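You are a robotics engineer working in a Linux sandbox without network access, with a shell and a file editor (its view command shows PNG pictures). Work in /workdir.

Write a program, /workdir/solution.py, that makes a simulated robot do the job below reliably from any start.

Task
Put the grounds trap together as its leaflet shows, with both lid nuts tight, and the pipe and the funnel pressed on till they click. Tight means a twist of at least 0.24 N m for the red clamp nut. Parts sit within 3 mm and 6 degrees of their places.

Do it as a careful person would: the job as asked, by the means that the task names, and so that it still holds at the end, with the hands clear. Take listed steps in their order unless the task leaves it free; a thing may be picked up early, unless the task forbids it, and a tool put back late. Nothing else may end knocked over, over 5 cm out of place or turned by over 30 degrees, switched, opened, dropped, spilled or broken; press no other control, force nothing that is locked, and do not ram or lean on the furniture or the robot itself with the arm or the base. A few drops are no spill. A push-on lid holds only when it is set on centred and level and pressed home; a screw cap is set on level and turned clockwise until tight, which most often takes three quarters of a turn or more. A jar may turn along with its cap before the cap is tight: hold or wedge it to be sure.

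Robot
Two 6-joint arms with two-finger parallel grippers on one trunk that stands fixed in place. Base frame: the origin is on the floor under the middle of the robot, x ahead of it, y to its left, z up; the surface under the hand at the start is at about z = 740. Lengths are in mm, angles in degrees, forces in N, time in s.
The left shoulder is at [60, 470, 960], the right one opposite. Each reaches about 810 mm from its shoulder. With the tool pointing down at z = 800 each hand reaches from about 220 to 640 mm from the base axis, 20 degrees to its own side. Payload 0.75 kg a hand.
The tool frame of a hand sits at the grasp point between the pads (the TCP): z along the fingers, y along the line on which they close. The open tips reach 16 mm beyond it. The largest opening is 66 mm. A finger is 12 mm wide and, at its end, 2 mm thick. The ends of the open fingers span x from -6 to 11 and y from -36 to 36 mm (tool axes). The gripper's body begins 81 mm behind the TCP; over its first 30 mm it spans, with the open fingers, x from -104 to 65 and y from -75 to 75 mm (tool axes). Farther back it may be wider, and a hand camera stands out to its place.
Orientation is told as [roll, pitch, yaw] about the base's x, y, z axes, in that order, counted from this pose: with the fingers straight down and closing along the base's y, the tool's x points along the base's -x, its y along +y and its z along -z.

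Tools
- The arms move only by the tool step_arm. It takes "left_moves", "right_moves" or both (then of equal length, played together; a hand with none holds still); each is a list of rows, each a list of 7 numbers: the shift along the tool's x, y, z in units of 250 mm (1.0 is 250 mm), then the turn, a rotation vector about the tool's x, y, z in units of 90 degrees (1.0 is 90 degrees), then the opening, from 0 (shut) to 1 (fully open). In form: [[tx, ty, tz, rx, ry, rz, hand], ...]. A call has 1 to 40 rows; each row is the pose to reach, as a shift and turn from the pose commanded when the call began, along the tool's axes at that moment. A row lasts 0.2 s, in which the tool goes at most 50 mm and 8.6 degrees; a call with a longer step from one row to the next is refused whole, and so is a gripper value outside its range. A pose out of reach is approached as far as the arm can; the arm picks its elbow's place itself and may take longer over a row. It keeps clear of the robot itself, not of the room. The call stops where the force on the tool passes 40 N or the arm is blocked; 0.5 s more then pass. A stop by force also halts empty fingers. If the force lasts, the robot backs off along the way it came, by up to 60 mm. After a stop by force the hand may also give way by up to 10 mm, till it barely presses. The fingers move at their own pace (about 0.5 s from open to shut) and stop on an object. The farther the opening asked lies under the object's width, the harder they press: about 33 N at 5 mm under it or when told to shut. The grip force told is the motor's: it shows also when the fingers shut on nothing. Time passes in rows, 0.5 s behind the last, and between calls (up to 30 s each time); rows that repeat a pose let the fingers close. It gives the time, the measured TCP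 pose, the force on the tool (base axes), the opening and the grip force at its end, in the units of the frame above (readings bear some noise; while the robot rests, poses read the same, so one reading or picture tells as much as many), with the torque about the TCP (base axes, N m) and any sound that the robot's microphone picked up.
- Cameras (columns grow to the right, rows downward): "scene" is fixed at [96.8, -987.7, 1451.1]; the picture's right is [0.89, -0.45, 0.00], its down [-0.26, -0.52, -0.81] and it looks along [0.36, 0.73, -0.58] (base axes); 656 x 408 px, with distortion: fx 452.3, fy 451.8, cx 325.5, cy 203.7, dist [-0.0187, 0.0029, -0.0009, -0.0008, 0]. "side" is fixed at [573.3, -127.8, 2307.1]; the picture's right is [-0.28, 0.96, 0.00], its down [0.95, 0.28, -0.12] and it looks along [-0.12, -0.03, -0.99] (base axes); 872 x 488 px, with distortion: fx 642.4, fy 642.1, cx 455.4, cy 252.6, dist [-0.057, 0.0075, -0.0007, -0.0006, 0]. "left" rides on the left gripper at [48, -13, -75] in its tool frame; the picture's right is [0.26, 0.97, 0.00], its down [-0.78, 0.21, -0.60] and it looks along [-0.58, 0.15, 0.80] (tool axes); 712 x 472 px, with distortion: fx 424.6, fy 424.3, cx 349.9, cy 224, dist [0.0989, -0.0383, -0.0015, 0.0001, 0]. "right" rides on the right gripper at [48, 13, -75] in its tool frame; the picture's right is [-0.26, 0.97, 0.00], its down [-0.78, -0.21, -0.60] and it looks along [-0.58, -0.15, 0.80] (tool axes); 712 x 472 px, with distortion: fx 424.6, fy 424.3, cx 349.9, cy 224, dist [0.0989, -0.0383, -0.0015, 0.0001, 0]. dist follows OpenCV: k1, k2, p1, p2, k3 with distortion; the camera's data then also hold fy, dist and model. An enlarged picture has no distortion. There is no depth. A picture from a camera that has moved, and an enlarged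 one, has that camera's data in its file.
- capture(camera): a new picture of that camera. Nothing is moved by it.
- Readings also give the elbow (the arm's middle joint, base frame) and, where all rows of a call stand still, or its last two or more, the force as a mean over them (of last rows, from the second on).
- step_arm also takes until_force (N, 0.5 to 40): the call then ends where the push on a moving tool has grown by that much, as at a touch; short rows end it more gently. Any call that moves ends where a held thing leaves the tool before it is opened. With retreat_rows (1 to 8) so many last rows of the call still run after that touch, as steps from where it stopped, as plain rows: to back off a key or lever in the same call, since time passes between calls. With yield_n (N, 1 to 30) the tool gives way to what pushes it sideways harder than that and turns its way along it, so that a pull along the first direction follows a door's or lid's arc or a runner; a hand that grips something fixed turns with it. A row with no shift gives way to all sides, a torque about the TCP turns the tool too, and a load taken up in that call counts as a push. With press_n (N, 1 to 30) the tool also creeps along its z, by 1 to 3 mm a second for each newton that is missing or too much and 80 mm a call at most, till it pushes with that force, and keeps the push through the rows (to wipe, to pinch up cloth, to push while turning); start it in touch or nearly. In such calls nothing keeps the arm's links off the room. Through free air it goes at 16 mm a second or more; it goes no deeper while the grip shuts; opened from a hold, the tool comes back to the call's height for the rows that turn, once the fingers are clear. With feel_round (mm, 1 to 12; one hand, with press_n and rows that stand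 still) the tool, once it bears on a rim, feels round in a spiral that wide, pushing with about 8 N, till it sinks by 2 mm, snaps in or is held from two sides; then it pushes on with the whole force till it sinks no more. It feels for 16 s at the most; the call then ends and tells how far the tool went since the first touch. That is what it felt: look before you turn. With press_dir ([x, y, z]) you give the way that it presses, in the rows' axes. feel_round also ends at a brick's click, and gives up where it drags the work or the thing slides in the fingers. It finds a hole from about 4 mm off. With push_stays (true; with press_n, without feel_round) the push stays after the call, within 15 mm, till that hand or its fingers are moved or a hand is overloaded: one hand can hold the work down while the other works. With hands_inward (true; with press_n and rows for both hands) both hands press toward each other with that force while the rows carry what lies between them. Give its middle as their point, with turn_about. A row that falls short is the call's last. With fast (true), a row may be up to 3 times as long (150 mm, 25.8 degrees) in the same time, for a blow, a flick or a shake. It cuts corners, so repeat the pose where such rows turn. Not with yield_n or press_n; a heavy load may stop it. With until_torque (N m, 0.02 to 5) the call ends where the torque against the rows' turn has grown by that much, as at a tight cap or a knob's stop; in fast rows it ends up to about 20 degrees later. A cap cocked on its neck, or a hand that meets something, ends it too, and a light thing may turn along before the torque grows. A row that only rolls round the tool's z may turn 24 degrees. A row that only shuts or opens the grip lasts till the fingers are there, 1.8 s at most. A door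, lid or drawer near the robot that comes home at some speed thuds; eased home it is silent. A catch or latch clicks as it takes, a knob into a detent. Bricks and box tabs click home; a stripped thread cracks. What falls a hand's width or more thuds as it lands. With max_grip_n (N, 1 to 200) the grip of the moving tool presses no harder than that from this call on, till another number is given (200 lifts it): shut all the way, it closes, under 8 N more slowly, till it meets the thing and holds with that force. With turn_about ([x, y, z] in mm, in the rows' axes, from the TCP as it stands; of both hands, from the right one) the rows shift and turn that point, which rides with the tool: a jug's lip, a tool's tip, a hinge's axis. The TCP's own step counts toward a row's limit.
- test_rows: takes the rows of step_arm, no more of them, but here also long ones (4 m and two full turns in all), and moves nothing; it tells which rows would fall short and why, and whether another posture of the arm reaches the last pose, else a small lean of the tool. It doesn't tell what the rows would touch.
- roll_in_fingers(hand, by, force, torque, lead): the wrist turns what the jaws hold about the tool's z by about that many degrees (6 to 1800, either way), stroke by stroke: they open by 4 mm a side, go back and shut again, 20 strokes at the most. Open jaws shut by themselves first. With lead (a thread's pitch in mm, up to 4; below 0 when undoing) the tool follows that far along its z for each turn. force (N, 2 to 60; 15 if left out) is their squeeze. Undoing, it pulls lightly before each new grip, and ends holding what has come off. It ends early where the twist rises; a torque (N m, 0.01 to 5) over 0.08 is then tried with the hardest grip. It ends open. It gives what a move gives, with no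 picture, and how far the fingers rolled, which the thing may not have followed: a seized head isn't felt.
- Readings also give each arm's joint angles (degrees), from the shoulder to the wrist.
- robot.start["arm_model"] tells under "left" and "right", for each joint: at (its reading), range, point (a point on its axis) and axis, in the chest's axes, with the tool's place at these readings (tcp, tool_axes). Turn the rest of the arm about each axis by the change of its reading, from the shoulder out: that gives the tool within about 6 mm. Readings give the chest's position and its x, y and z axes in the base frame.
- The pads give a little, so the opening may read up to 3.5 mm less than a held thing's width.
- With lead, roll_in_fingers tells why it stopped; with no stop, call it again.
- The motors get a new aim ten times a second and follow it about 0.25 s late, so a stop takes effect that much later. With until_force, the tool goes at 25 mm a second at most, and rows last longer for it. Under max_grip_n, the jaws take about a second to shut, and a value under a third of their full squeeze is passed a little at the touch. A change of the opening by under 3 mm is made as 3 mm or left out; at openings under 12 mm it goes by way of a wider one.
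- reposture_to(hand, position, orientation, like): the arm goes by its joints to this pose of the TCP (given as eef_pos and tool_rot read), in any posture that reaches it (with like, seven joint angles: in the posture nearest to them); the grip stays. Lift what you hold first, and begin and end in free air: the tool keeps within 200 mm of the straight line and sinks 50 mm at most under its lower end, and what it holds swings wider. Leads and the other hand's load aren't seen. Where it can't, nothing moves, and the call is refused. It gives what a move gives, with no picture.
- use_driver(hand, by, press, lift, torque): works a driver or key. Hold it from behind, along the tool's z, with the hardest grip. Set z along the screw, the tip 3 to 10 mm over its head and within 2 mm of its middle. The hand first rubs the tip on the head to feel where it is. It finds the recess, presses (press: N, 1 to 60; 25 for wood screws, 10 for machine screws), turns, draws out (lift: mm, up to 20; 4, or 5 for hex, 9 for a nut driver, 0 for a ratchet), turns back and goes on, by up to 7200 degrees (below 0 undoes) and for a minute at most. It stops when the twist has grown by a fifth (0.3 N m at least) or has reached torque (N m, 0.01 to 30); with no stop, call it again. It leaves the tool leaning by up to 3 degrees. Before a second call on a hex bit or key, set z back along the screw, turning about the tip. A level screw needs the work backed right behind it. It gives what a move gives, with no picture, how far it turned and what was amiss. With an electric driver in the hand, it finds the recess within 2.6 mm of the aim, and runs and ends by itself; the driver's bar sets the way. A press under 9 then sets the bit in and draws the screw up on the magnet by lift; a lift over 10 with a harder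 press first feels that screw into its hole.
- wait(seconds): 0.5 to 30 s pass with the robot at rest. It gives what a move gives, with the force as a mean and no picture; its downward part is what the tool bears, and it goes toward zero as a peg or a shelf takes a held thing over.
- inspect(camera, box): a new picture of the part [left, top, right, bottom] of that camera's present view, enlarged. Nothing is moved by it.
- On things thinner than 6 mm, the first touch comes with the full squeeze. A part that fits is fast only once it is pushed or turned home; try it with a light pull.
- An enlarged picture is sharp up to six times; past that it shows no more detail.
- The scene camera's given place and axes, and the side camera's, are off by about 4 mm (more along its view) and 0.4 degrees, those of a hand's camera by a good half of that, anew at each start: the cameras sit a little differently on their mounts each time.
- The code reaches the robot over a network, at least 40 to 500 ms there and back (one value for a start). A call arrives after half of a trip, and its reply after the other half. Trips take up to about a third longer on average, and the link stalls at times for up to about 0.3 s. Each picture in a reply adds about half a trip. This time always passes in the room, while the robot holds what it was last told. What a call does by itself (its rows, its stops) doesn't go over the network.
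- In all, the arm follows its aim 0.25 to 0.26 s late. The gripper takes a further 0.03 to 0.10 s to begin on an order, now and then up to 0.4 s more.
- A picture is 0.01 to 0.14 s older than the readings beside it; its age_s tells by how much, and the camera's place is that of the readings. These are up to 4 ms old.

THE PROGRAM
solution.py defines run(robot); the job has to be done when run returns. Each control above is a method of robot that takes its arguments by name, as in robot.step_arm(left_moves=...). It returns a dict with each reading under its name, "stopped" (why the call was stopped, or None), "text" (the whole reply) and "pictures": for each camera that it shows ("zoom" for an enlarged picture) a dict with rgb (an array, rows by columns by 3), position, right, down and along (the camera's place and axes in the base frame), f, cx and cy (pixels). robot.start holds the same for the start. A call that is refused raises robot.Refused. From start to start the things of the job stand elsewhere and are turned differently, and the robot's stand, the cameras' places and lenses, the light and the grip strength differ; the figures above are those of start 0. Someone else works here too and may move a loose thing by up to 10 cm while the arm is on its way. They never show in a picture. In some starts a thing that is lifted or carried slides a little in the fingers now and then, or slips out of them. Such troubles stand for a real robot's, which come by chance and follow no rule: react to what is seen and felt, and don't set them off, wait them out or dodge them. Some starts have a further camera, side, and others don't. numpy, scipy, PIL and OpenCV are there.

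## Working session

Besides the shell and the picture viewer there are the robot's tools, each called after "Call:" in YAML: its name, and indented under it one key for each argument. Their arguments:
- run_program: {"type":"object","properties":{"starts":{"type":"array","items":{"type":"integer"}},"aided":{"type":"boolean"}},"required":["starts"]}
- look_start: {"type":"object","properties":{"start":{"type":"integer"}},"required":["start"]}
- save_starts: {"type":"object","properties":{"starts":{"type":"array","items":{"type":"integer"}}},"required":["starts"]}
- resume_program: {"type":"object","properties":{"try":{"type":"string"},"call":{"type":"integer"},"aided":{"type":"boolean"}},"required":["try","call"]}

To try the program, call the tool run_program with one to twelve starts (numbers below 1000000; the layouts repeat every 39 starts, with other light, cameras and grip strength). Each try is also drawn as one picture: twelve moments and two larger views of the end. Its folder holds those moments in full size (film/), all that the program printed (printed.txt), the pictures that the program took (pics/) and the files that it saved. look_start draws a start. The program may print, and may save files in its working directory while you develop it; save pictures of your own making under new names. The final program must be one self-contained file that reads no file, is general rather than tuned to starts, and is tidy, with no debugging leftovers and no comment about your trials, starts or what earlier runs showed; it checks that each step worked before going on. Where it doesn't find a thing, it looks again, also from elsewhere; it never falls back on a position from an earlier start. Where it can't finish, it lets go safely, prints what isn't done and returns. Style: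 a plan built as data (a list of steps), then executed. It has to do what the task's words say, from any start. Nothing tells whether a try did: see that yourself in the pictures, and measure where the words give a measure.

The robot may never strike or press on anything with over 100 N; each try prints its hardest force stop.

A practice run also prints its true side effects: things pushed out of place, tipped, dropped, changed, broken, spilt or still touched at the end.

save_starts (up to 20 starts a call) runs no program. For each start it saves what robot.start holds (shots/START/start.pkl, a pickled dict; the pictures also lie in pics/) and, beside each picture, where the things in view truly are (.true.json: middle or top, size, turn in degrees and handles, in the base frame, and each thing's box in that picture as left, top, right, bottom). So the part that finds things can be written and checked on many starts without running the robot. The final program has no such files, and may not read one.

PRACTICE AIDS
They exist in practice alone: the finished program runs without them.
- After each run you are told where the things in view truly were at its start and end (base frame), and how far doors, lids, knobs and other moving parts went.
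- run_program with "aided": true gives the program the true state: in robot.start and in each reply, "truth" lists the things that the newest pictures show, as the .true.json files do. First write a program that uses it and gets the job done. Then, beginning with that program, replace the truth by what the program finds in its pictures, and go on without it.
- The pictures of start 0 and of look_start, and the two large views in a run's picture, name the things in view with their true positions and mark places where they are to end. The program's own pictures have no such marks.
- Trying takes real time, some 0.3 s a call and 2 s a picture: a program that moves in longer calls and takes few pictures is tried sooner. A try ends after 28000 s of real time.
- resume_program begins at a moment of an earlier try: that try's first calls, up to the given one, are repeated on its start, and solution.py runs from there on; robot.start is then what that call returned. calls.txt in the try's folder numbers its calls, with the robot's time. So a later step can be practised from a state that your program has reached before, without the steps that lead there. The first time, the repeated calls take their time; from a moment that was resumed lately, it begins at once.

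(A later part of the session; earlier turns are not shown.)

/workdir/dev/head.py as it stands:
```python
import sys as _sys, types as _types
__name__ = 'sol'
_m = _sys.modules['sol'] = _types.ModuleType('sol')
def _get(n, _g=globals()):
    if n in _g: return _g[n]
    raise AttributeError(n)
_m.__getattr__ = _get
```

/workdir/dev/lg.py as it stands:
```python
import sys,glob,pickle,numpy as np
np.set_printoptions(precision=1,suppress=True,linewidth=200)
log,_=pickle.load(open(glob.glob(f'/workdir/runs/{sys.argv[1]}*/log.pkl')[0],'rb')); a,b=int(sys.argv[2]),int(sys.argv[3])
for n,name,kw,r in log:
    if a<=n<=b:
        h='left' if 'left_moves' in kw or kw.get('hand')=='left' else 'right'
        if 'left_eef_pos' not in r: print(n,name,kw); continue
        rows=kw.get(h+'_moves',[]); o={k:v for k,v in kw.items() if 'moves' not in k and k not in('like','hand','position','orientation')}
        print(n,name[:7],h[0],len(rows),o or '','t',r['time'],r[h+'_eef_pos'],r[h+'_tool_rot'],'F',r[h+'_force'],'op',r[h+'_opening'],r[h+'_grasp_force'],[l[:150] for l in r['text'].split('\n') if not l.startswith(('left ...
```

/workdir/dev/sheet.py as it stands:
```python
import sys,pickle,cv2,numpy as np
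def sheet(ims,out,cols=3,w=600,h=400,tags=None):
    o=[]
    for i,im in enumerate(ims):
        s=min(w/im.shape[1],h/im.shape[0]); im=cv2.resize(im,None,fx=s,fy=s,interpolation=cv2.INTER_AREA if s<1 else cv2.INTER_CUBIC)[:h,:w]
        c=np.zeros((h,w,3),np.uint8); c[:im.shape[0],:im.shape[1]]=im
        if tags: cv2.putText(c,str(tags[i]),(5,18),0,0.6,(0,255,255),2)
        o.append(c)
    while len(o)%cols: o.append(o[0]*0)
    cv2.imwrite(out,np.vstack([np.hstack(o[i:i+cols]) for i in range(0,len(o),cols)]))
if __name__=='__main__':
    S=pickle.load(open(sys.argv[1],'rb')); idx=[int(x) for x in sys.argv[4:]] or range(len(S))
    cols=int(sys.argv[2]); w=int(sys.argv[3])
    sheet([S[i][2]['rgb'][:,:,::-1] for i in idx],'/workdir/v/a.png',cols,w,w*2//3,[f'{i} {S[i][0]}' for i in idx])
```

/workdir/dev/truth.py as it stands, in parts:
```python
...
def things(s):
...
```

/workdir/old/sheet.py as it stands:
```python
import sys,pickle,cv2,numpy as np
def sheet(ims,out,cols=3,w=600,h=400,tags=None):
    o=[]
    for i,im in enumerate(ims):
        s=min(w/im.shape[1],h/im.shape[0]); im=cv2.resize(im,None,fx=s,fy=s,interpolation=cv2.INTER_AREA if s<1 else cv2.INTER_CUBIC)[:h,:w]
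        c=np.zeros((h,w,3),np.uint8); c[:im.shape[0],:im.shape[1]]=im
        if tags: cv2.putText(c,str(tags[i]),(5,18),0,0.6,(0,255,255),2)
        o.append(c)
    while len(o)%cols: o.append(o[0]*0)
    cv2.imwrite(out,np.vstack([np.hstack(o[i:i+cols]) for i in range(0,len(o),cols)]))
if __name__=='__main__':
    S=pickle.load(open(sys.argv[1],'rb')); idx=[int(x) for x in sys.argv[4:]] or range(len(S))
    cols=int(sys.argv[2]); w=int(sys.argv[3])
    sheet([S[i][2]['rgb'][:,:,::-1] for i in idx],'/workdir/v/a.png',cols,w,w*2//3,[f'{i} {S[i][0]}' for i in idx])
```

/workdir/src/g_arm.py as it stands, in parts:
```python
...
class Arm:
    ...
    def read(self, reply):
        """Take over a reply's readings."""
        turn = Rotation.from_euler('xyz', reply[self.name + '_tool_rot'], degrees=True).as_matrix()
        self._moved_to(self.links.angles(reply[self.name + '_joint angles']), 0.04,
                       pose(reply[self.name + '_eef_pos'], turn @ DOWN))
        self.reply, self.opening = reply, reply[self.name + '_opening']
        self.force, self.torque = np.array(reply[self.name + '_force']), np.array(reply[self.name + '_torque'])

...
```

```bash
cd /workdir && grep -E 'stroke|roll|tight|confirm|first turn' runs/033_start111/dbg.txt | cut -c1-420 | tail -40; cat dev/x_nut.py | head -60
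```

```text
[124] confirm lid [-0.9  0.3 -0.7] [ 0.   0.2 -0.1] TRUE [ -1.1   0.9 148. ] yaw 0.0 tilt 0.0
[144] first turn -129 165 [2.1 1.6 3.5] F [ 1.4 -0.5 -0.1] [0.33, -0.16, 0.04] [] TRUE [-156.3    1.   149. ] yaw -6.0 tilt 0.0 TRUE [ 165.8 -127.7    8. ] yaw 42.0 tilt 0.0
[156] stroke t420 165 32.4 F [-1.2  1.1 -2. ] [0.06, 0.08, 0.03] [] TRUE [-156.3    1.   148. ] yaw 22.0 tilt 0.0 TRUE [ 165.8 -127.7    8. ] yaw 42.0 tilt 0.0
[159] stroke t431 165 32.4 F [-0.1 -0.4 -1.3] [0.07, -0.07, 0.03] [] TRUE [-156.3    1.   147. ] yaw 51.0 tilt 0.0 TRUE [ 165.8 -127.7    8. ] yaw 42.0 tilt 0.0
[163] stroke t444 166 32.4 F [-0.7  1.4 -1.1] [0.02, -0.05, 0.01] [] TRUE [-156.2   -0.   146. ] yaw 80.0 tilt 0.0 TRUE [ 165.8 -127.7    8. ] yaw 42.0 tilt 0.0
[165] stroke t453 165 32.4 F [ 1.3 -1.5  0.5] [0.17, 0.04, 0.04] [] TRUE [-156.2   -0.   145. ] yaw 110.0 tilt 0.0 TRUE [ 165.8 -127.7    8. ] yaw 42.0 tilt 0.0
[167] stroke t463 165 32.4 F [ 0.9 -1.3  0. ] [0.17, 0.04, 0.04] [] TRUE [-156.3    1.   144. ] yaw 140.0 tilt 0.0 TRUE [ 165.8 -127.7    8. ] yaw 42.0 tilt 0.0
[172] stroke t476 54 32.8 F [ 2.2 -2.6  1.8] [0.03, 0.05, -0.08] ['stopped in row 13 (left hand): the torque grew by the amount asked; the commanded pose is now the measured one'] TRUE [-156.3    1.   143. ] yaw -79.0 tilt 0.0 TRUE [ 165.8 -127.7    8. ] yaw 42.0 tilt 0.0
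[174] rolled t518 66.0 [0.05, 0.04, 0.02] ['fingers rolled: 121.0', 'strokes: 4', 'stopped: the twist at the wrist rose to the torque asked for'] TRUE [-155.4   -0.6  143. ] yaw -83.0 tilt 0.0 TRUE [ 170.4 -127.5    8. ] yaw 43.0 tilt 0.0
[179] confirm first nut [ 0.3 -2.2  0.4] [ 0. -0.  0.] TRUE [-155.4   -0.6  143. ] yaw -83.0 tilt 0.0 TRUE [ 170.4 -127.5    8. ] yaw 43.0 tilt 0.0
[201] first turn -138 165 [-1.6  2.7  3.5] F [14.5  1.7  7.5] [-0.16, -0.06, 0.06] [] TRUE [-155.6    0.4  143. ] yaw -83.0 tilt 0.0 TRUE [156.6  -0.2 149. ] yaw 98.0 tilt 0.0
[209] stroke t603 165 32.4 F [3.8 4.9 0.4] [-0.05, 0.05, 0.02] [] TRUE [-155.4   -0.6  143. ] yaw -83.0 tilt 0.0 TRUE [156.4   0.8 149. ] yaw -136.0 tilt 0.0
[211] stroke t612 165 32.4 F [-0.7 -0.8 -0.3] [0.08, -0.01, 0.03] [] TRUE [-155.4   -0.6  143. ] yaw -83.0 tilt 0.0 TRUE [156.4   0.8 147. ] yaw -108.0 tilt 0.0
[213] stroke t622 165 32.4 F [ 2.8  1.7 -2.3] [0.01, 0.03, 0.03] [] TRUE [-155.4   -0.6  143. ] yaw -83.0 tilt 0.0 TRUE [156.4   0.8 146. ] yaw -77.0 tilt 0.0
[215] stroke t631 165 32.4 F [ 1.5  0.5 -4.1] [0.04, 0.04, 0.04] [] TRUE [-155.4   -0.6  143. ] yaw -83.0 tilt 0.0 TRUE [156.4   0.8 145. ] yaw -47.0 tilt 0.0
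[217] stroke t640 164 32.4 F [ 2.1  1.6 -4.7] [0.01, -0.01, 0.05] [] TRUE [-155.4   -0.6  143. ] yaw -83.0 tilt 0.0 TRUE [156.4   0.8 144. ] yaw -17.0 tilt 0.0
[219] stroke t650 150 33.2 F [-0.4  0.6 -0.6] [0.03, -0.05, -0.06] ['stopped in row 16 (right hand): the torque grew by the amount asked; the commanded pose is now the measured one'] TRUE [-155.4   -0.6  143. ] yaw -83.0 tilt 0.0 TRUE [156.4   0.8 143. ] yaw 33.0 tilt 0.0
[221] rolled t685 0.0 [-0.06, 0.08, 0.02] ['fingers rolled: 65.0', 'strokes: 3', 'stopped: the grip shut on nothing'] TRUE [-156.6    0.2  143. ] yaw -83.0 tilt 0.0 TRUE [155.4   0.6 143. ] yaw 28.0 tilt 0.0
[229] rolled t718 51.6 [0.07, -0.01, -0.02] ['fingers rolled: 48.0', 'strokes: 2', 'stopped: the twist at the wrist rose to the torque asked for'] TRUE [-156.6    0.2  143. ] yaw -83.0 tilt 0.0 TRUE [155.4   0.6 143. ] yaw 27.0 tilt 0.0
[234] confirm second nut [0.  0.6 0.1] [ 0.   0.1 -0. ] TRUE [-156.6    0.2  143. ] yaw -83.0 tilt 0.0 TRUE [155.4   0.6 143. ] yaw 27.0 tilt 0.0

_settles, OFFS = settles, [flat(2.5, 0, 0, 0), flat(0, -2.5, 0, 0), flat(0, 1.2, 0, 0.6)]
def settles(cell, arm, at):
    part = arm.held
    if part.name == 'lid' and OFFS:
        off = OFFS.pop(0)
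        ok = _settles(cell, arm, lambda h: at(h) @ part.value @ off @ inv(part.value))
        dbg('OFFSET TEST', off[:2, 3], ok, 't%.0f' % arm.reply['time'])
        return False
    return _settles(cell, arm, at)


PLAN[2:] = [('find', find_parts, None), ('lid', set_in, 'lid'), ('n1', screw_on, 'first nut'), ('n2', screw_on, 'second nut')]
```

```bash
cd /workdir
python3 dev/lg.py 034 470 494 | cut -c1-250; python3 dev/lg.py 034 170 198 | cut -c1-220; python3 dev/lg.py 034 230 240 | cut -c1-220
```

```text
470 step_ar l 4  t 1153.2 [350.7, 61.5, 945.9] [-0.8, -8.1, -51.9] F [0.8, -0.5, 0.0] op 54.8 30.8 
471 step_ar l 4  t 1154.7 [351.6, 61.6, 945.9] [-0.5, -8.2, -52.0] F [-0.1, -0.2, 0.4] op 54.8 30.3 
472 step_ar l 20 {'until_force': 8} t 1158.8 [351.4, 61.9, 924.1] [-0.6, -7.4, -51.7] F [-0.1, 0.5, 2.5] op 54.8 31.4 ["stopped in row 16 (left hand): the force on the tool changed by as much as was asked; the commanded pose now lies on the row's lin
473 step_ar l 2  t 1160.0 [348.2, 65.4, 926.2] [-0.6, -5.8, -51.7] F [-1.8, 1.5, -0.8] op 54.8 30.8 
474 step_ar l 2  t 1161.0 [348.1, 65.5, 926.1] [-0.7, -5.6, -51.7] F [-0.1, -0.1, 3.2] op 54.8 31.7 
475 step_ar l 2  t 1162.2 [348.2, 65.4, 925.6] [-0.7, -5.4, -51.7] F [0.1, -1.1, 11.2] op 54.8 31.0 
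476 step_ar l 2  t 1163.3 [348.3, 65.5, 925.6] [-0.7, -5.4, -51.7] F [3.0, -4.1, 18.8] op 54.8 30.3 
477 step_ar l 2  t 1164.4 [348.4, 65.4, 925.2] [-0.7, -5.5, -51.7] F [3.0, -3.1, 18.3] op 54.8 31.2 
478 step_ar l 2  t 1165.5 [348.4, 65.3, 925.0] [-0.6, -5.5, -51.7] F [2.1, -3.8, 17.7] op 54.8 30.8 
479 step_ar l 2  t 1166.6 [347.3, 66.1, 931.9] [-0.7, -4.5, -51.7] F [-1.8, 1.3, -1.7] op 54.8 30.7 
480 step_ar l 1  t 1167.5 [347.0, 66.4, 940.0] [-0.7, -3.8, -51.7] F [-1.4, 1.3, -1.8] op 54.8 30.8 
481 step_ar l 2 {'max_grip_n': 200} t 1168.6 [346.8, 65.8, 941.4] [-0.8, -3.9, -51.7] F [0.4, -0.6, -0.4] op 65.8 0.1 
482 step_ar l 8  t 1170.9 [344.3, 69.2, 1000.9] [-0.8, -3.7, -51.8] F [2.0, -2.3, -1.4] op 65.8 0.2 
483 repostu l 0  t 1171.8 [344.3, 69.1, 1001.2] [-0.8, -3.7, -51.8] F [-0.3, 0.2, -0.4] op 65.8 0.0 
484 step_ar l 2 {'max_grip_n': 200} t 1173.1 [344.3, 69.1, 1001.3] [-0.8, -3.7, -51.8] F [0.1, 1.6, -0.2] op 38.8 0.0 
485 step_ar l 6  t 1175.0 [355.3, 57.4, 944.5] [-0.8, -3.5, -51.8] F [-0.3, -0.1, -1.2] op 38.8 0.0 
486 step_ar l 16 {'until_force': 7} t 1177.3 [355.6, 58.6, 941.1] [-0.5, -3.5, -51.8] F [-2.0, 3.3, -1.3] op 38.8 0.1 ["stopped in row 7 (left hand): the force on the tool changed by as much as was asked; the commanded pose now lies on the row's line
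487 step_ar l 2  t 1178.5 [352.9, 61.8, 940.5] [-0.5, -2.1, -51.8] F [-1.5, 2.7, -0.1] op 38.8 0.1 
488 step_ar l 2  t 1179.6 [353.1, 62.5, 935.5] [-0.5, -1.5, -51.9] F [0.2, -2.5, 4.4] op 38.5 0.1 
489 step_ar l 2  t 1180.7 [352.2, 63.2, 933.9] [-0.5, -1.2, -51.9] F [0.7, -1.5, 9.2] op 38.0 0.0 
490 step_ar l 2  t 1181.8 [352.1, 61.2, 933.2] [-0.4, -1.5, -52.2] F [4.0, -5.8, 15.1] op 38.0 0.0 ['heard: snap']
491 step_ar l 1  t 1182.7 [351.0, 61.8, 938.1] [-0.4, -1.0, -52.2] F [-0.7, 0.4, -1.6] op 38.8 0.1 
492 step_ar l 2 {'max_grip_n': 200} t 1184.0 [351.5, 61.7, 938.9] [-0.4, -1.0, -52.2] F [0.7, -1.6, 0.1] op 31.8 0.0 
493 step_ar l 11  t 1186.9 [349.1, 64.4, 1015.3] [-0.4, -1.3, -52.3] F [0.2, 0.7, -2.0] op 31.8 0.0 
494 repostu l 0  t 1187.9 [349.1, 64.3, 1015.7] [-0.4, -1.3, -52.3] F [0.3, -1.1, 0.3] op 31.8 0.0 
170 step_ar l 4  t 481.9 [330.5, -122.6, 849.2] [-1.5, -45.7, -97.3] F [-0.2, 0.7, -1.1] op 37.8 31.5 
171 step_ar l 20 {'until_force': 8} t 484.9 [329.5, -121.3, 838.4] [-2.8, -45.3, -96.2] F [0.5, 0.3, 1.7] op 37.8 31.0 ["stopped in row 9 (left hand): the force on the tool changed by as much as was asked; the commanded 
172 step_ar l 2 {'press_n': 10, 'feel_round': 4, 'press_dir': [0.7118832861441108, 0.00020964014654464302, 0.7022977594721994]} t 488.4 [328.6, -124.5, 829.1] [-3.0, -46.4, -95.6] F [-0.5, 4.8, 4.1] op 37.5 30.6 ['the le
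173 step_ar l 2  t 489.5 [328.6, -124.4, 829.2] [-3.1, -46.4, -95.5] F [-0.4, -1.6, 0.9] op 37.5 31.7 
174 step_ar l 2  t 490.6 [328.5, -124.3, 829.2] [-2.8, -46.6, -96.0] F [1.8, -2.1, 8.1] op 37.5 30.8 
175 step_ar l 2  t 491.7 [328.5, -124.0, 829.0] [-2.8, -46.5, -96.1] F [1.9, -4.8, 12.3] op 37.5 31.6 
176 step_ar l 2  t 492.8 [329.2, -120.3, 821.1] [-2.9, -45.5, -96.0] F [-0.2, -1.1, 14.6] op 36.8 30.4 
177 step_ar l 2  t 493.9 [329.3, -120.3, 821.1] [-2.9, -45.4, -96.0] F [-1.2, 0.1, 19.8] op 36.8 30.5 
178 step_ar l 2  t 495.0 [329.3, -120.2, 821.1] [-2.9, -45.4, -96.1] F [2.3, -2.1, 20.9] op 36.8 30.7 
179 step_ar l 2  t 496.1 [328.9, -120.7, 821.3] [-2.6, -45.6, -96.5] F [0.9, -2.7, -1.1] op 36.8 30.7 
180 step_ar l 1  t 497.0 [328.8, -121.2, 821.8] [-2.6, -45.7, -96.5] F [0.4, 0.8, -3.3] op 36.8 31.0 
181 step_ar l 2 {'max_grip_n': 200} t 498.1 [329.0, -121.4, 822.7] [-2.7, -45.9, -96.4] F [0.9, -0.9, -1.8] op 54.8 0.0 
182 step_ar l 8  t 500.4 [335.1, -92.4, 870.1] [-1.4, -47.2, -97.4] F [2.1, -3.1, -0.8] op 54.8 0.1 
183 repostu l 0  t 501.4 [335.2, -92.1, 870.2] [-1.2, -47.2, -97.6] F [0.7, -1.3, -0.6] op 54.8 0.0 
184 step_ar l 2 {'max_grip_n': 200} t 502.7 [335.4, -91.6, 869.6] [-1.1, -47.0, -97.7] F [-1.5, 1.4, -0.4] op 21.8 0.0 
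185 step_ar l 5  t 504.4 [329.5, -118.3, 874.9] [-0.9, -46.5, -97.9] F [2.2, -2.5, 0.4] op 21.8 0.0 
186 step_ar l 16 {'until_force': 7} t 508.6 [329.7, -120.2, 865.6] [-1.2, -47.6, -97.3] F [-0.9, 1.2, -0.4] op 21.8 0.1 ["stopped in row 15 (left hand): the force on the tool changed by as much as was asked; the commande
187 step_ar l 2  t 509.7 [328.4, -119.5, 864.9] [-1.6, -47.5, -97.3] F [0.9, -0.8, 4.5] op 21.8 0.0 
188 step_ar l 2  t 510.8 [328.9, -119.2, 864.9] [-2.1, -47.5, -96.5] F [1.5, -2.7, 11.7] op 21.8 0.0 
189 step_ar l 2  t 511.9 [329.4, -119.7, 865.0] [-2.1, -47.5, -96.3] F [-1.3, -0.1, 11.8] op 21.8 0.1 
190 step_ar l 2  t 513.0 [329.2, -119.6, 865.0] [-1.9, -47.5, -96.6] F [1.2, -1.8, 18.5] op 21.8 0.1 
191 step_ar l 2  t 514.1 [329.2, -119.3, 865.1] [-1.9, -47.5, -96.7] F [2.2, -3.9, 22.0] op 21.5 0.2 
192 step_ar l 2  t 515.2 [329.3, -119.5, 865.1] [-1.9, -47.5, -96.6] F [0.1, -2.9, 23.8] op 21.5 0.0 
193 step_ar l 2  t 516.3 [329.5, -119.5, 865.0] [-2.0, -47.4, -96.3] F [1.1, -3.1, 32.0] op 21.5 0.1 
194 step_ar l 2  t 517.5 [329.5, -119.5, 865.0] [-2.0, -47.4, -96.3] F [2.0, -4.0, 30.2] op 21.5 0.1 
195 step_ar l 3  t 518.8 [329.2, -120.5, 866.7] [-2.2, -47.6, -96.2] F [0.1, -1.0, -1.6] op 21.8 0.0 
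196 step_ar l 2 {'max_grip_n': 200} t 520.0 [328.8, -121.4, 868.2] [-2.2, -48.0, -96.3] F [2.0, -2.3, -1.6] op 14.8 0.1 
197 step_ar l 11  t 523.0 [334.8, -76.0, 927.7] [-1.4, -49.6, -96.7] F [1.3, -4.2, -0.5] op 14.8 0.0 
198 repostu l 0  t 523.9 [334.7, -75.9, 927.8] [-1.3, -49.6, -96.9] F [0.7, -0.3, -0.1] op 14.8 0.0 
230 step_ar l 4  t 599.7 [327.8, -124.6, 849.4] [2.3, 45.0, 83.5] F [0.0, 1.0, -1.2] op 36.5 30.0 
231 step_ar l 21 {'until_force': 8} t 605.1 [329.1, -123.7, 827.9] [3.2, 45.2, 84.3] F [-1.6, 3.9, 5.2] op 36.5 30.7 
232 step_ar l 2  t 606.2 [329.1, -123.7, 827.8] [3.2, 45.3, 84.4] F [0.8, -0.1, 6.8] op 36.5 31.4 
233 step_ar l 2  t 607.4 [329.1, -123.5, 827.8] [3.2, 45.3, 84.2] F [2.0, -1.9, 13.4] op 36.5 30.4 
234 step_ar l 2  t 608.5 [329.2, -123.4, 827.8] [3.1, 45.3, 84.2] F [0.6, -0.4, 11.3] op 36.5 31.1 
235 step_ar l 2  t 609.6 [329.3, -122.9, 827.4] [3.2, 45.2, 84.3] F [0.0, -0.9, 19.0] op 36.5 30.6 
236 step_ar l 2  t 610.7 [328.8, -123.0, 826.7] [3.2, 45.0, 84.3] F [0.4, -4.4, 16.4] op 36.5 30.3 ['heard: snap']
237 step_ar l 2  t 611.9 [328.6, -123.1, 826.5] [3.2, 45.1, 84.3] F [0.1, 0.0, 0.0] op 36.5 30.8 
238 step_ar l 1  t 612.8 [328.6, -123.1, 826.5] [3.2, 45.1, 84.3] F [-0.7, 1.3, -2.6] op 36.5 30.5 
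239 step_ar l 2 {'max_grip_n': 200} t 613.9 [328.6, -123.3, 826.7] [3.2, 45.1, 84.3] F [-1.0, 1.1, -0.6] op 54.5 0.1 
240 step_ar l 11  t 616.8 [335.2, -78.8, 873.5] [3.0, 45.6, 84.0] F [2.5, -4.1, -2.0] op 54.5 0.0 
```

```bash
cd /workdir && python3 dev/lg.py 034 0 25 | cut -c1-200; grep -n 'try' runs/034_start6/dbg.txt | head -40
```

```text
1 repostu l 0  t 1.6 [353.4, 6.3, 986.0] [1.1, 0.7, 0.0] F [-1.0, 0.6, -0.1] op 66.0 0.0 
2 step_ar l 19 {'fast': True} t 6.1 [243.0, 537.6, 1200.6] [0.1, -9.6, 19.9] F [-0.2, 0.4, 1.1] op 66.0 0.0 
3 repostu r 0  t 7.0 [368.8, -319.3, 1096.3] [-0.4, 0.5, 0.2] F [0.5, -0.5, 0.1] op 66.0 0.0 
4 step_ar r 11 {'fast': True} t 9.9 [243.6, -536.7, 1200.4] [0.0, -9.5, -20.0] F [-0.6, -0.4, -0.4] op 66.0 0.1 
5 step_ar l 15 {'fast': True} t 13.7 [440.2, 156.8, 1072.1] [-12.6, 41.5, 70.6] F [1.4, 0.0, -0.3] op 66.0 0.0 
6 capture {'camera': 'left'}
7 step_ar l 11 {'fast': True} t 24.0 [420.6, 437.9, 1089.3] [-9.6, 32.3, 72.3] F [1.5, 2.1, -0.2] op 66.0 0.1 
8 capture {'camera': 'left'}
9 step_ar l 10 {'fast': True} t 34.6 [243.1, 535.9, 1203.0] [0.0, -10.0, 20.1] F [-0.5, 0.7, -1.0] op 66.0 0.1 
10 step_ar r 11 {'fast': True} t 37.5 [418.8, -398.2, 1075.4] [12.8, 42.0, -70.5] F [1.8, 0.0, -0.1] op 66.0 0.2 
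11 capture {'camera': 'right'}
12 step_ar r 11 {'fast': True} t 50.2 [243.8, -536.7, 1202.9] [0.0, -10.0, -20.0] F [0.5, -1.3, 0.6] op 66.0 0.1 
13 step_ar l 12 {'fast': True} t 53.3 [319.3, 254.7, 1075.6] [-13.6, 41.8, 40.4] F [-1.1, 0.1, -1.3] op 66.0 0.1 
14 capture {'camera': 'left'}
15 step_ar l 12 {'fast': True} t 64.9 [243.7, 536.4, 1204.0] [-0.2, -10.2, 20.1] F [-0.2, -0.3, -0.4] op 66.0 0.1 
16 step_ar r 14 {'fast': True} t 68.5 [317.7, -176.6, 1077.8] [13.5, 42.0, -40.3] F [1.0, -0.3, 0.8] op 66.0 0.0 
17 capture {'camera': 'right'}
18 step_ar r 14 {'fast': True} t 80.7 [244.5, -536.6, 1202.8] [0.0, -9.9, -19.8] F [0.2, -0.8, 0.3] op 66.0 0.1 
19 step_ar l 8 {'fast': True} t 83.0 [317.8, 476.3, 1088.1] [-9.5, 32.7, 27.6] F [0.9, -0.4, 0.5] op 66.0 0.1 
20 capture {'camera': 'left'}
21 step_ar l 11 {'fast': True} t 94.7 [550.8, 384.6, 1076.7] [-13.5, 41.8, 100.1] F [0.5, 1.3, 0.4] op 66.0 0.0 
22 capture {'camera': 'left'}
23 step_ar l 13 {'fast': True} t 107.3 [243.3, 537.3, 1203.3] [0.1, -10.0, 20.0] F [-0.2, 0.2, 2.2] op 66.0 0.0 
24 step_ar r 16 {'fast': True} t 111.3 [552.8, -175.5, 1077.8] [13.3, 41.9, -85.3] F [-0.2, 0.8, -0.7] op 66.0 0.1 
25 capture {'camera': 'right'}
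2:[6]   try tank [420. 132.] -174 match 0.00 seen 2669
3:[6]   try tank [456.  24.] 91 match 0.00 seen 2574
4:[6]   try tank [378.  66.] -2 match 0.00 seen 3177
5:[6]   try tank [462.  66.] 88 match 0.00 seen 2655
6:[8]   try tank [408. 330.] 179 match 0.00 seen 2357
7:[8]   try tank [366. 336.] 0 match 0.00 seen 2534
8:[8]   try tank [300. 270.] -94 match 0.00 seen 1773
9:[8]   try tank [342. 324.] -174 match 0.00 seen 2572
10:[11]   try tank [ 474. -396.] 88 match 0.00 seen 2861
11:[11]   try tank [ 468. -378.] 91 match 0.00 seen 3022
12:[11]   try tank [ 474. -432.] 84 match 0.00 seen 2415
13:[11]   try tank [ 474. -492.] -90 match 0.00 seen 2290
14:[14]   try tank [342. 216.] -90 match 0.00 seen 3319
15:[14]   try tank [342. 234.] -90 match 0.00 seen 3084
16:[14]   try tank [324. 216.] -83 match 0.00 seen 3063
17:[14]   try tank [384. 276.] 0 match 0.00 seen 2674
18:[17]   try tank [ 312. -132.] 95 match 0.00 seen 3080
19:[17]   try tank [ 318. -204.] -86 match 0.00 seen 2650
20:[17]   try tank [ 312. -162.] -94 match 0.00 seen 3008
21:[17]   try tank [ 318. -150.] 99 match 0.00 seen 3335
22:[20]   try tank [342. 510.] -178 match 0.00 seen 3281
23:[20]   try tank [384. 516.] 0 match 0.00 seen 3087
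24:[20]   try tank [366. 516.] -178 match 0.00 seen 3065
25:[20]   try tank [264. 546.] 99 match 0.00 seen 2784
26:[22]   try tank [504. 348.] 91 match 0.00 seen 2849
27:[22]   try tank [444. 288.] 171 match 0.00 seen 2781
28:[22]   try tank [570. 318.] 175 match 0.00 seen 2693
29:[22]   try tank [606. 318.] 179 match 0.00 seen 2595
30:[25]   try tank [492. -84.] -90 match 0.68 seen 2351
31:[25]   try tank [ 492. -114.] 91 match 0.00 seen 2739
32:[25]   try tank [ 492. -132.] 95 match 0.00 seen 2950
33:[25]   try tank [486. -96.] -97 match 0.68 seen 2351
34:[25]   try tank [466.9 -84.5] -91 match 0.68 seen 2351
35:[25]   try tank [466.9 -84.5] 89 match 0.50 seen 2682
44:[46]   try lid [528. 138.] 176 match 0.00 seen 1291
45:[46]   try lid [462. 132.] 176 match 0.00 seen 1270
46:[46]   try lid [570. 132.] 179 match 0.00 seen 1041
47:[46]   try lid [504. 138.] -173 match 0.00 seen 1334
48:[46]   try basket [506.6 250.9] 90 match 0.00 seen 1644
49:[46]   try basket [518.6 292.9] 75 match 0.82 seen 1135
```

```bash
cd /workdir && cat src/f_kin.py src/a_geom.py | head -180; cat dev/lib.py
```

```text
# ----------------------------------------------------------------------------------------------
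# Kinematics: waist, shoulder, elbow, forearm roll, wrist pitch, wrist roll
# ----------------------------------------------------------------------------------------------

class Linkage:
    """One arm's geometry; the left arm's mirrored joints are counted like the right arm's."""

    JOINTS = [0, 1, 3, 4, 5, 6]

    def __init__(self, model, chest):
        points = np.array(model['point'], float)
        side = np.sign(model['axis'][0][2])
        self.signs = np.array([side, 1, 1, side, 1, side])
        self.low, self.high = np.sort(np.array(model['range'])[self.JOINTS] * self.signs[:, None], 1).T
        self.shoulder = points[1] + np.round(chest, -1)
        upper = points[3] - points[1]
        self.upper, self.fore = norm(upper), norm(points[5] - points[3])
        self.hand = norm(np.array(model['tcp']) - points[5])
        at = self.angles(model['at'])
        ahead = upper @ rot(Z * at[0])[:, 0]
        self.crook = np.degrees(np.arctan2(ahead, upper[2])) - at[1]

    def angles(self, readings):
        return np.array(readings, float)[self.JOINTS] * self.signs

    def chain(self, q):
        """Each joint's axis and a point on it, and the tool's pose."""
        waist = rot(Z * q[0])
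        elbow = self.shoulder + self.upper * (waist @ rot(Y * (q[1] + self.crook)))[:, 2]
        forearm = waist @ rot(Y * (q[1] + q[2])) @ rot(Z * q[3])
        wrist = elbow + self.fore * forearm[:, 2]
        tool = forearm @ rot(Y * q[4]) @ rot(Z * q[5])
        axes = np.array([Z, waist[:, 1], waist[:, 1], forearm[:, 2], forearm[:, 1], tool[:, 2]])
        points = np.array([self.shoulder, self.shoulder, elbow, wrist, wrist, wrist])
        return axes, points, pose(wrist + self.hand * tool[:, 2], tool)

    def forward(self, q):
        return self.chain(q)[2]

    def jacobian(self, q):
        """The TCP's shift and the tool's turn (base axes) for a degree in each joint."""
        axes, points, T = self.chain(q)
        return np.c_[np.radians(np.cross(axes, T[:3, 3] - points)), axes].T

    def loads(self, q):
        """The share of its greatest load by gravity that each joint bears."""
        upper, fore, roll, pitch = np.radians([q[..., 1] + self.crook, q[..., 1] + q[..., 2], q[..., 3], q[..., 4]])
        hand = np.cos(pitch) * np.sin(fore) + np.sin(pitch) * np.cos(roll) * np.cos(fore)
        elbow = np.sin(fore) + 0.2 * hand
        wrist = np.sin(pitch) * np.cos(fore) + np.cos(pitch) * np.cos(roll) * np.sin(fore)
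        return np.moveaxis(np.array([0 * fore, 0.6 * np.sin(upper) + 0.4 * elbow, elbow,
                                     np.sin(pitch) * np.sin(roll) * np.sin(fore), wrist, 0 * fore]), 0, -1)

    def inverse(self, T):
        """Joint angles (elbow up, wrist bent down) of one pose or many, and the reach to spare."""
        R = T[..., :3, :3]
        wrist = T[..., :3, 3] - self.hand * R[..., 2] - self.shoulder
        out, span = np.hypot(wrist[..., 0], wrist[..., 1]), np.linalg.norm(wrist, axis=-1)
        waist = np.arctan2(wrist[..., 1], wrist[..., 0])
        bend = np.arccos(np.clip((span ** 2 - self.upper ** 2 - self.fore ** 2) / (2 * self.upper * self.fore), -1, 1))
        upper = np.arctan2(out, wrist[..., 2]) - np.arctan2(self.fore * np.sin(bend), self.upper + self.fore * np.cos(bend))
        c, s, cf, sf = np.cos(waist), np.sin(waist), np.cos(upper + bend), np.sin(upper + bend)
        forearm = np.stack([np.stack([c * cf, s * cf, -sf], -1), np.stack([-s, c, 0 * c], -1),
                            np.stack([c * sf, s * sf, cf], -1)], -2)
        M = forearm @ R
        crook = np.radians(self.crook)
        q = np.stack([waist, upper - crook, bend + crook, np.arctan2(M[..., 1, 2], M[..., 0, 2]),
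                      np.arccos(np.clip(M[..., 2, 2], -1, 1)), np.arctan2(M[..., 2, 1], -M[..., 2, 0])], -1)
        return np.degrees(q), self.upper + self.fore - span
import contextlib
import itertools
from functools import partial

import cv2
import numpy as np
from scipy.linalg import block_diag
from scipy.ndimage import map_coordinates
from scipy.spatial import ConvexHull
from scipy.spatial.transform import Rotation

# ----------------------------------------------------------------------------------------------
# Poses: 4 x 4 matrices, lengths in mm, angles in degrees
# ----------------------------------------------------------------------------------------------

X, Y, Z = np.eye(3)
DOWN = np.diag([-1.0, 1.0, -1.0])


def norm(v):
    return float(np.linalg.norm(v))


def unit(v):
    return v / np.maximum(np.linalg.norm(v, axis=-1, keepdims=True), 1e-12)


def wrap(angle, period=360.0):
    return (angle + period / 2) % period - period / 2


def rot(vector):
    """Rotation matrix of a rotation vector in degrees."""
    return cv2.Rodrigues(np.radians(np.asarray(vector, float)))[0]


def rotvec(matrix):
    return Rotation.from_matrix(matrix[:3, :3]).as_rotvec(degrees=True)


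def pose(position=(0, 0, 0), rotation=None):
    T = np.eye(4)
    T[:3, 3] = position
    if rotation is not None:
        T[:3, :3] = rotation
    return T


def flat(x, y, z, yaw):
    return pose((x, y, z), rot(Z * yaw))


def yaw_of(T):
    return float(np.degrees(np.arctan2(T[1, 0], T[0, 0])))


def tilt_of(T):
    return float(np.degrees(np.arccos(np.clip(T[2, 2], -1, 1))))


def inv(T):
    return pose(-T[:3, :3].T @ T[:3, 3], T[:3, :3].T)


def apply(T, points):
    return np.asarray(points, float) @ T[:3, :3].T + T[:3, 3]


def placed(poses, points):
    """The points at each of many poses."""
    return points @ poses[:, :3, :3].transpose(0, 2, 1) + poses[:, None, :3, 3]


def thinned(points, spacing):
    return points[np.unique(np.rint(points / spacing), axis=0, return_index=True)[1]]


def shifted(T, shift):
    return pose(T[:3, 3] + shift, T[:3, :3])


def turned(T, vector, pivot=None):
    """T turned by a rotation vector (base axes) about a point, by default its own origin."""
    pivot = T[:3, 3] if pivot is None else np.asarray(pivot, float)
    R = rot(vector)
    return pose(pivot + R @ (T[:3, 3] - pivot), R @ T[:3, :3])


def gap(A, B):
    """Shift and rotation vector (base axes) that take pose A to pose B."""
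    return B[:3, 3] - A[:3, 3], rotvec(B[:3, :3] @ A[:3, :3].T)


def between(A, B, share):
    shift, turn = gap(A, B)
    return shifted(turned(A, turn * share), shift * share)


def swing(a, b):
    """Shortest rotation vector that takes direction a to direction b."""
    axis = np.cross(a, b)
    return unit(axis) * np.degrees(np.arctan2(norm(axis), np.dot(a, b)))
import glob,pickle,json,sys,time
_name=__name__
for _f in ['/workdir/dev/head.py']+sorted(glob.glob('/workdir/src/*.py')):
    exec(compile(open(_f).read(),_f,'exec'),globals())
_src=open('/workdir/dev/hook.py').read(); exec(_src[_src.index('class Spy'):_src.index('_learn, _fric')],globals())
dbg=lambda *a:print(*a)
checkpoint=lambda *a:None
tru=txt=lambda *a:''
sys.path.insert(0,'/workdir/dev')
from sheet import sheet
from truth import things
np.set_printoptions(precision=2,suppress=True,linewidth=190)
def loadpic(f):
    p=json.load(open(f+'.json')); p={k:(np.array(v) if isinstance(v,list) else v) for k,v in p.items()}; p['rgb']=cv2.imread(f+'.png')[:,:,::-1].copy(); return p
def overlay(view,bodies,s=1,crop=None,mask=True,screens=()):
    im=view.rgb[:,:,::-1].copy()
    if mask:
        cs,_=cv2.findContours(1-view.free,cv2.RETR_LIST,cv2.CHAIN_APPROX_NONE); cv2.drawContours(im,cs,-1,(255,0,255),1)
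    x0,y0=0,0
    if crop: x0,y0,x1,y1=crop; im=im[y0:y1,x0:x1]
    im=cv2.resize(im,None,fx=s,fy=s,interpolation=cv2.INTER_CUBIC)
    for b in bodies:
        t=Trace(view,b,[*bodies,*screens])
        if len(t.points)<1: continue
        t.search(1.2); m=t.odds(0.25)[1].max(1)
        for p,n,q in zip(t.pixels,t.normals,m):
            c=((p-(x0,y0)+.5)*s-.5); d=np.array([-n[1],n[0]])*2
            cv2.line(im,tuple(np.rint((c-d)*16).astype(int)),tuple(np.rint((c+d)*16).astype(int)),(0,200,0) if q>0.3 else (0,0,255),1,cv2.LINE_AA,4)
    return im

def loadlook(run,n):
    cell,views,bodies,screens=pickle.load(open(glob.glob(f'/workdir/runs/{run}*/look/{n:03d}.pkl')[0],'rb'))
    out=[]
    for v in views:
        w=View(dict(rgb=v.rgb,f=v.f[0],fy=v.f[1],cx=v.middle[0],cy=v.middle[1],dist=v.dist),v.locate); w.free=v.free; out.append(w)
    return cell,out,bodies,screens
```

```bash
cd /workdir && ls runs/034_start6/pics | head -12; python3 - <<'E'
import cv2,glob,numpy as np
fs=sorted(glob.glob('/workdir/runs/034_start6/pics/*.png'))
fs=[f for f in fs if not f.split('/')[-1].startswith('000')][:8]
ims=[cv2.resize(cv2.imread(f),(400,265)) for f in fs]
cv2.imwrite('/workdir/v/a.png',np.vstack([np.hstack(ims[:4]),np.hstack(ims[4:8])]))
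print(fs)
E
```

```text
000_left.json
000_left.png
000_right.json
000_right.png
000_scene.json
000_scene.png
000_side.json
000_side.png
008_left.json
008_left.png
011_left.json
011_left.png
['/workdir/runs/034_start6/pics/008_left.png', '/workdir/runs/034_start6/pics/011_left.png', '/workdir/runs/034_start6/pics/015_right.png', '/workdir/runs/034_start6/pics/019_left.png', '/workdir/runs/034_start6/pics/023_right.png', '/workdir/runs/034_start6/pics/027_left.png', '/workdir/runs/034_start6/pics/030_left.png', '/workdir/runs/034_start6/pics/034_right.png']
```

View /workdir/v/a.png

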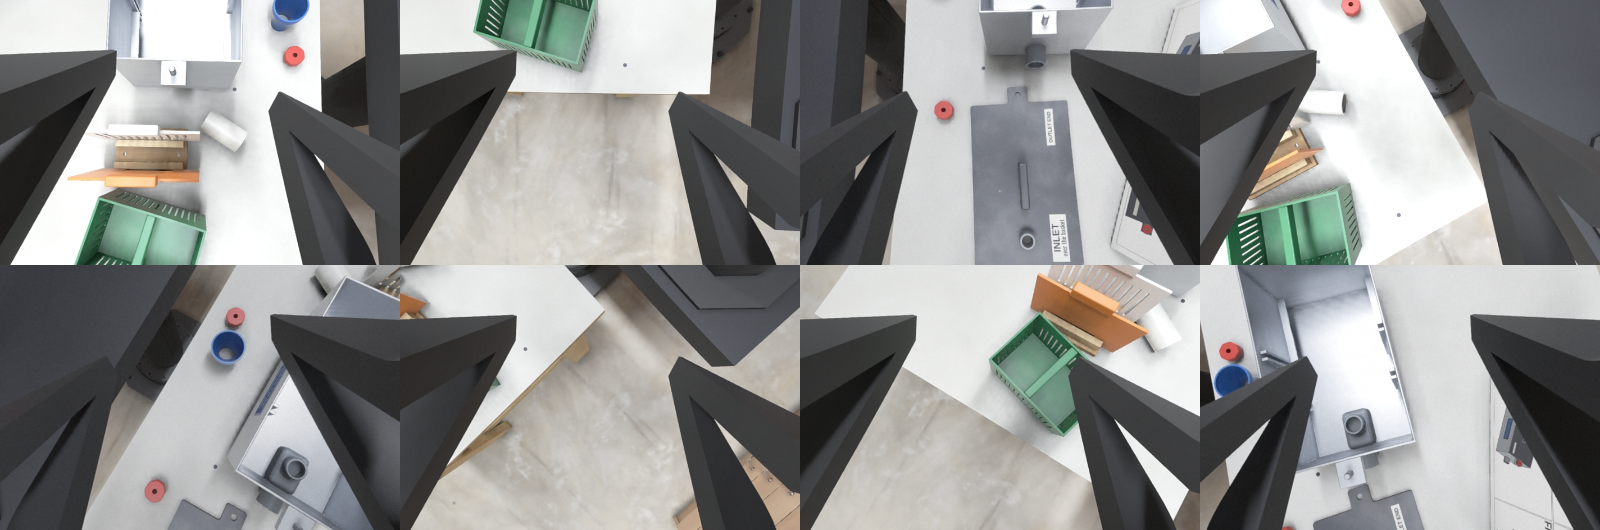

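```bash
cd /workdir && cat > /tmp/a.py <<'E'
exec(open('/workdir/dev/lib.py').read())
for s in range(39):
    th=things(s)
    print(s,' '.join('%s(%d,%d,%d)'%(k[:2],*th[k]['centre'][:2],th[k]['yaw']) for k in ('tank','white','basket','lid','pipe','funnel','nut0','nut1')))
E
timeout 100 python3 /tmp/a.py
```

```text
0 ta(491,-190,-86) wh(520,97,-90) ba(596,265,-49) li(443,-515,-163) pi(379,152,41) fu(313,-72,-119) nu(329,-180,-131) nu(255,53,153)
1 ta(479,-122,-89) wh(470,147,-90) ba(302,306,-176) li(372,-488,-165) pi(284,67,-78) fu(326,-289,172) nu(252,149,-41) nu(307,-179,121)
2 ta(438,85,95) wh(470,297,-90) ba(321,461,-92) li(398,-271,9) pi(254,65,101) fu(264,274,59) nu(237,-54,-29) nu(294,168,-50)
3 ta(548,100,-8) wh(520,247,-90) ba(583,407,90) li(445,-341,9) pi(334,261,-83) fu(309,111,61) nu(255,-8,-144) nu(399,-84,-110)
4 ta(420,141,-95) wh(420,347,-90) ba(303,507,2) li(350,-283,-109) pi(238,177,-5) fu(232,356,67) nu(207,55,-50) nu(269,47,-57)
5 ta(517,-166,-81) wh(520,47,-90) ba(414,221,-15) li(457,-476,-177) pi(362,-150,-151) fu(320,-236,5) nu(231,-388,74) nu(366,-12,158)
6 ta(472,-83,-90) wh(520,147,-90) ba(516,303,75) li(450,-455,93) pi(400,133,57) fu(299,-66,81) nu(311,-328,87) nu(280,0,-175)
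7 ta(479,-88,-103) wh(520,147,-90) ba(567,325,-96) li(438,-473,32) pi(324,327,-41) fu(308,149,105) nu(300,-117,-40) nu(315,-190,-63)
8 ta(607,292,174) wh(520,447,-90) ba(512,615,-101) li(437,-149,87) pi(238,162,-19) fu(317,378,80) nu(289,-35,89) nu(352,230,-152)
9 ta(456,85,82) wh(470,297,-90) ba(343,469,130) li(381,-326,86) pi(336,333,157) fu(260,222,15) nu(285,101,2) nu(307,-56,-138)
10 ta(491,184,-91) wh(470,397,-90) ba(473,566,158) li(392,-181,-6) pi(280,247,62) fu(311,409,-8) nu(234,14,144) nu(320,-8,24)
11 ta(520,240,-81) wh(520,447,-90) ba(472,614,-108) li(459,-148,0) pi(318,578,-148) fu(325,369,-61) nu(366,143,-130) nu(308,237,-116)
12 ta(444,78,-91) wh(470,297,-90) ba(462,434,-87) li(386,-226,173) pi(289,111,121) fu(251,260,27) nu(315,-10,164) nu(221,50,-77)
13 ta(474,-121,-85) wh(470,97,-90) ba(457,256,-78) li(383,-489,27) pi(332,100,6) fu(253,258,-4) nu(240,-76,53) nu(287,-240,118)
14 ta(579,255,169) wh(470,397,-90) ba(531,578,-84) li(396,-166,8) pi(313,470,-147) fu(242,119,-118) nu(480,84,-153) nu(541,3,26)
15 ta(433,92,91) wh(470,297,-90) ba(525,455,76) li(382,-353,-18) pi(301,376,-157) fu(286,189,-153) nu(271,-10,165) nu(244,48,1)
16 ta(478,276,36) wh(335,330,-45) ba(399,500,35) li(703,-184,113) pi(367,40,48) fu(270,99,-165) nu(440,-11,-138) nu(446,-94,-83)
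17 ta(443,-53,-88) wh(470,147,-90) ba(525,292,-93) li(422,-478,74) pi(338,216,-167) fu(246,154,-18) nu(241,-100,100) nu(315,-99,165)
18 ta(459,-102,-92) wh(520,97,-90) ba(521,247,-103) li(429,-488,-54) pi(321,276,34) fu(309,23,42) nu(318,-133,-167) nu(240,-100,148)
19 ta(519,-68,-100) wh(520,147,-90) ba(682,288,173) li(435,-460,-112) pi(311,-107,-107) fu(314,330,155) nu(342,37,31) nu(301,-169,84)
20 ta(513,125,-88) wh(520,347,-90) ba(491,492,-81) li(488,-258,-74) pi(323,443,-102) fu(330,172,11) nu(332,313,158) nu(305,64,57)
21 ta(479,196,-89) wh(470,397,-90) ba(312,564,89) li(361,-233,-105) pi(320,375,-159) fu(322,25,-134) nu(274,227,72) nu(207,297,30)
22 ta(465,-112,-81) wh(470,147,-90) ba(476,280,90) li(386,-441,10) pi(235,18,-124) fu(302,156,-72) nu(289,-155,-52) nu(254,-55,-158)
23 ta(478,183,-93) wh(470,397,-90) ba(476,560,-72) li(328,-218,109) pi(261,307,-47) fu(284,206,-79) nu(325,40,166) nu(562,-59,-151)
24 ta(539,-112,-92) wh(520,147,-90) ba(358,281,177) li(444,-442,-12) pi(298,159,-77) fu(356,-6,4) nu(324,82,107) nu(302,-251,-65)
25 ta(469,168,-90) wh(470,397,-90) ba(433,540,-87) li(451,-208,87) pi(264,496,111) fu(337,393,-21) nu(324,168,-29) nu(263,372,-117)
26 ta(501,-148,-83) wh(520,147,-90) ba(412,302,87) li(427,-464,168) pi(683,278,35) fu(319,-144,-33) nu(355,157,127) nu(333,-229,-125)
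27 ta(466,-63,-91) wh(470,197,-90) ba(577,368,-66) li(410,-388,-5) pi(353,370,150) fu(324,168,-134) nu(254,-7,74) nu(268,91,103)
28 ta(429,82,-102) wh(470,297,-90) ba(502,473,-90) li(391,-270,-156) pi(342,322,-117) fu(259,172,97) nu(250,250,43) nu(223,5,146)
29 ta(571,124,-2) wh(470,297,-90) ba(481,457,-69) li(395,-283,0) pi(310,218,-157) fu(260,27,-82) nu(253,311,-33) nu(310,-56,-14)
30 ta(507,-109,-92) wh(520,147,-90) ba(609,309,66) li(451,-423,11) pi(290,311,-14) fu(348,113,-131) nu(340,-241,118) nu(324,-158,-165)
31 ta(520,52,0) wh(470,197,-90) ba(514,369,77) li(387,-279,14) pi(235,127,-117) fu(283,285,173) nu(255,45,13) nu(270,-50,-71)
32 ta(448,166,-95) wh(470,397,-90) ba(409,557,-111) li(381,-241,146) pi(287,339,4) fu(287,246,28) nu(248,425,57) nu(307,121,65)
33 ta(431,-79,-97) wh(470,147,-90) ba(506,312,-77) li(396,-389,8) pi(261,-145,125) fu(288,328,93) nu(255,-66,-98) nu(284,-228,-55)
34 ta(404,119,-89) wh(420,347,-90) ba(316,514,-94) li(341,-229,23) pi(236,338,150) fu(262,413,-92) nu(249,224,107) nu(257,30,156)
35 ta(575,114,-174) wh(470,297,-90) ba(371,479,97) li(403,-271,7) pi(277,350,-123) fu(283,248,-88) nu(486,-72,171) nu(317,-63,-147)
36 ta(503,-53,-87) wh(520,197,-90) ba(499,371,-80) li(434,-374,-4) pi(316,142,41) fu(347,36,-42) nu(333,-183,109) nu(306,-69,102)
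37 ta(449,-26,-97) wh(470,197,-90) ba(536,338,-92) li(407,-445,1) pi(324,357,-61) fu(244,105,-174) nu(305,36,154) nu(317,-284,109)
38 ta(516,13,2) wh(470,197,-90) ba(414,367,24) li(460,-356,-80) pi(333,179,-143) fu(256,-88,-113) nu(275,39,-110) nu(343,-128,71)
```

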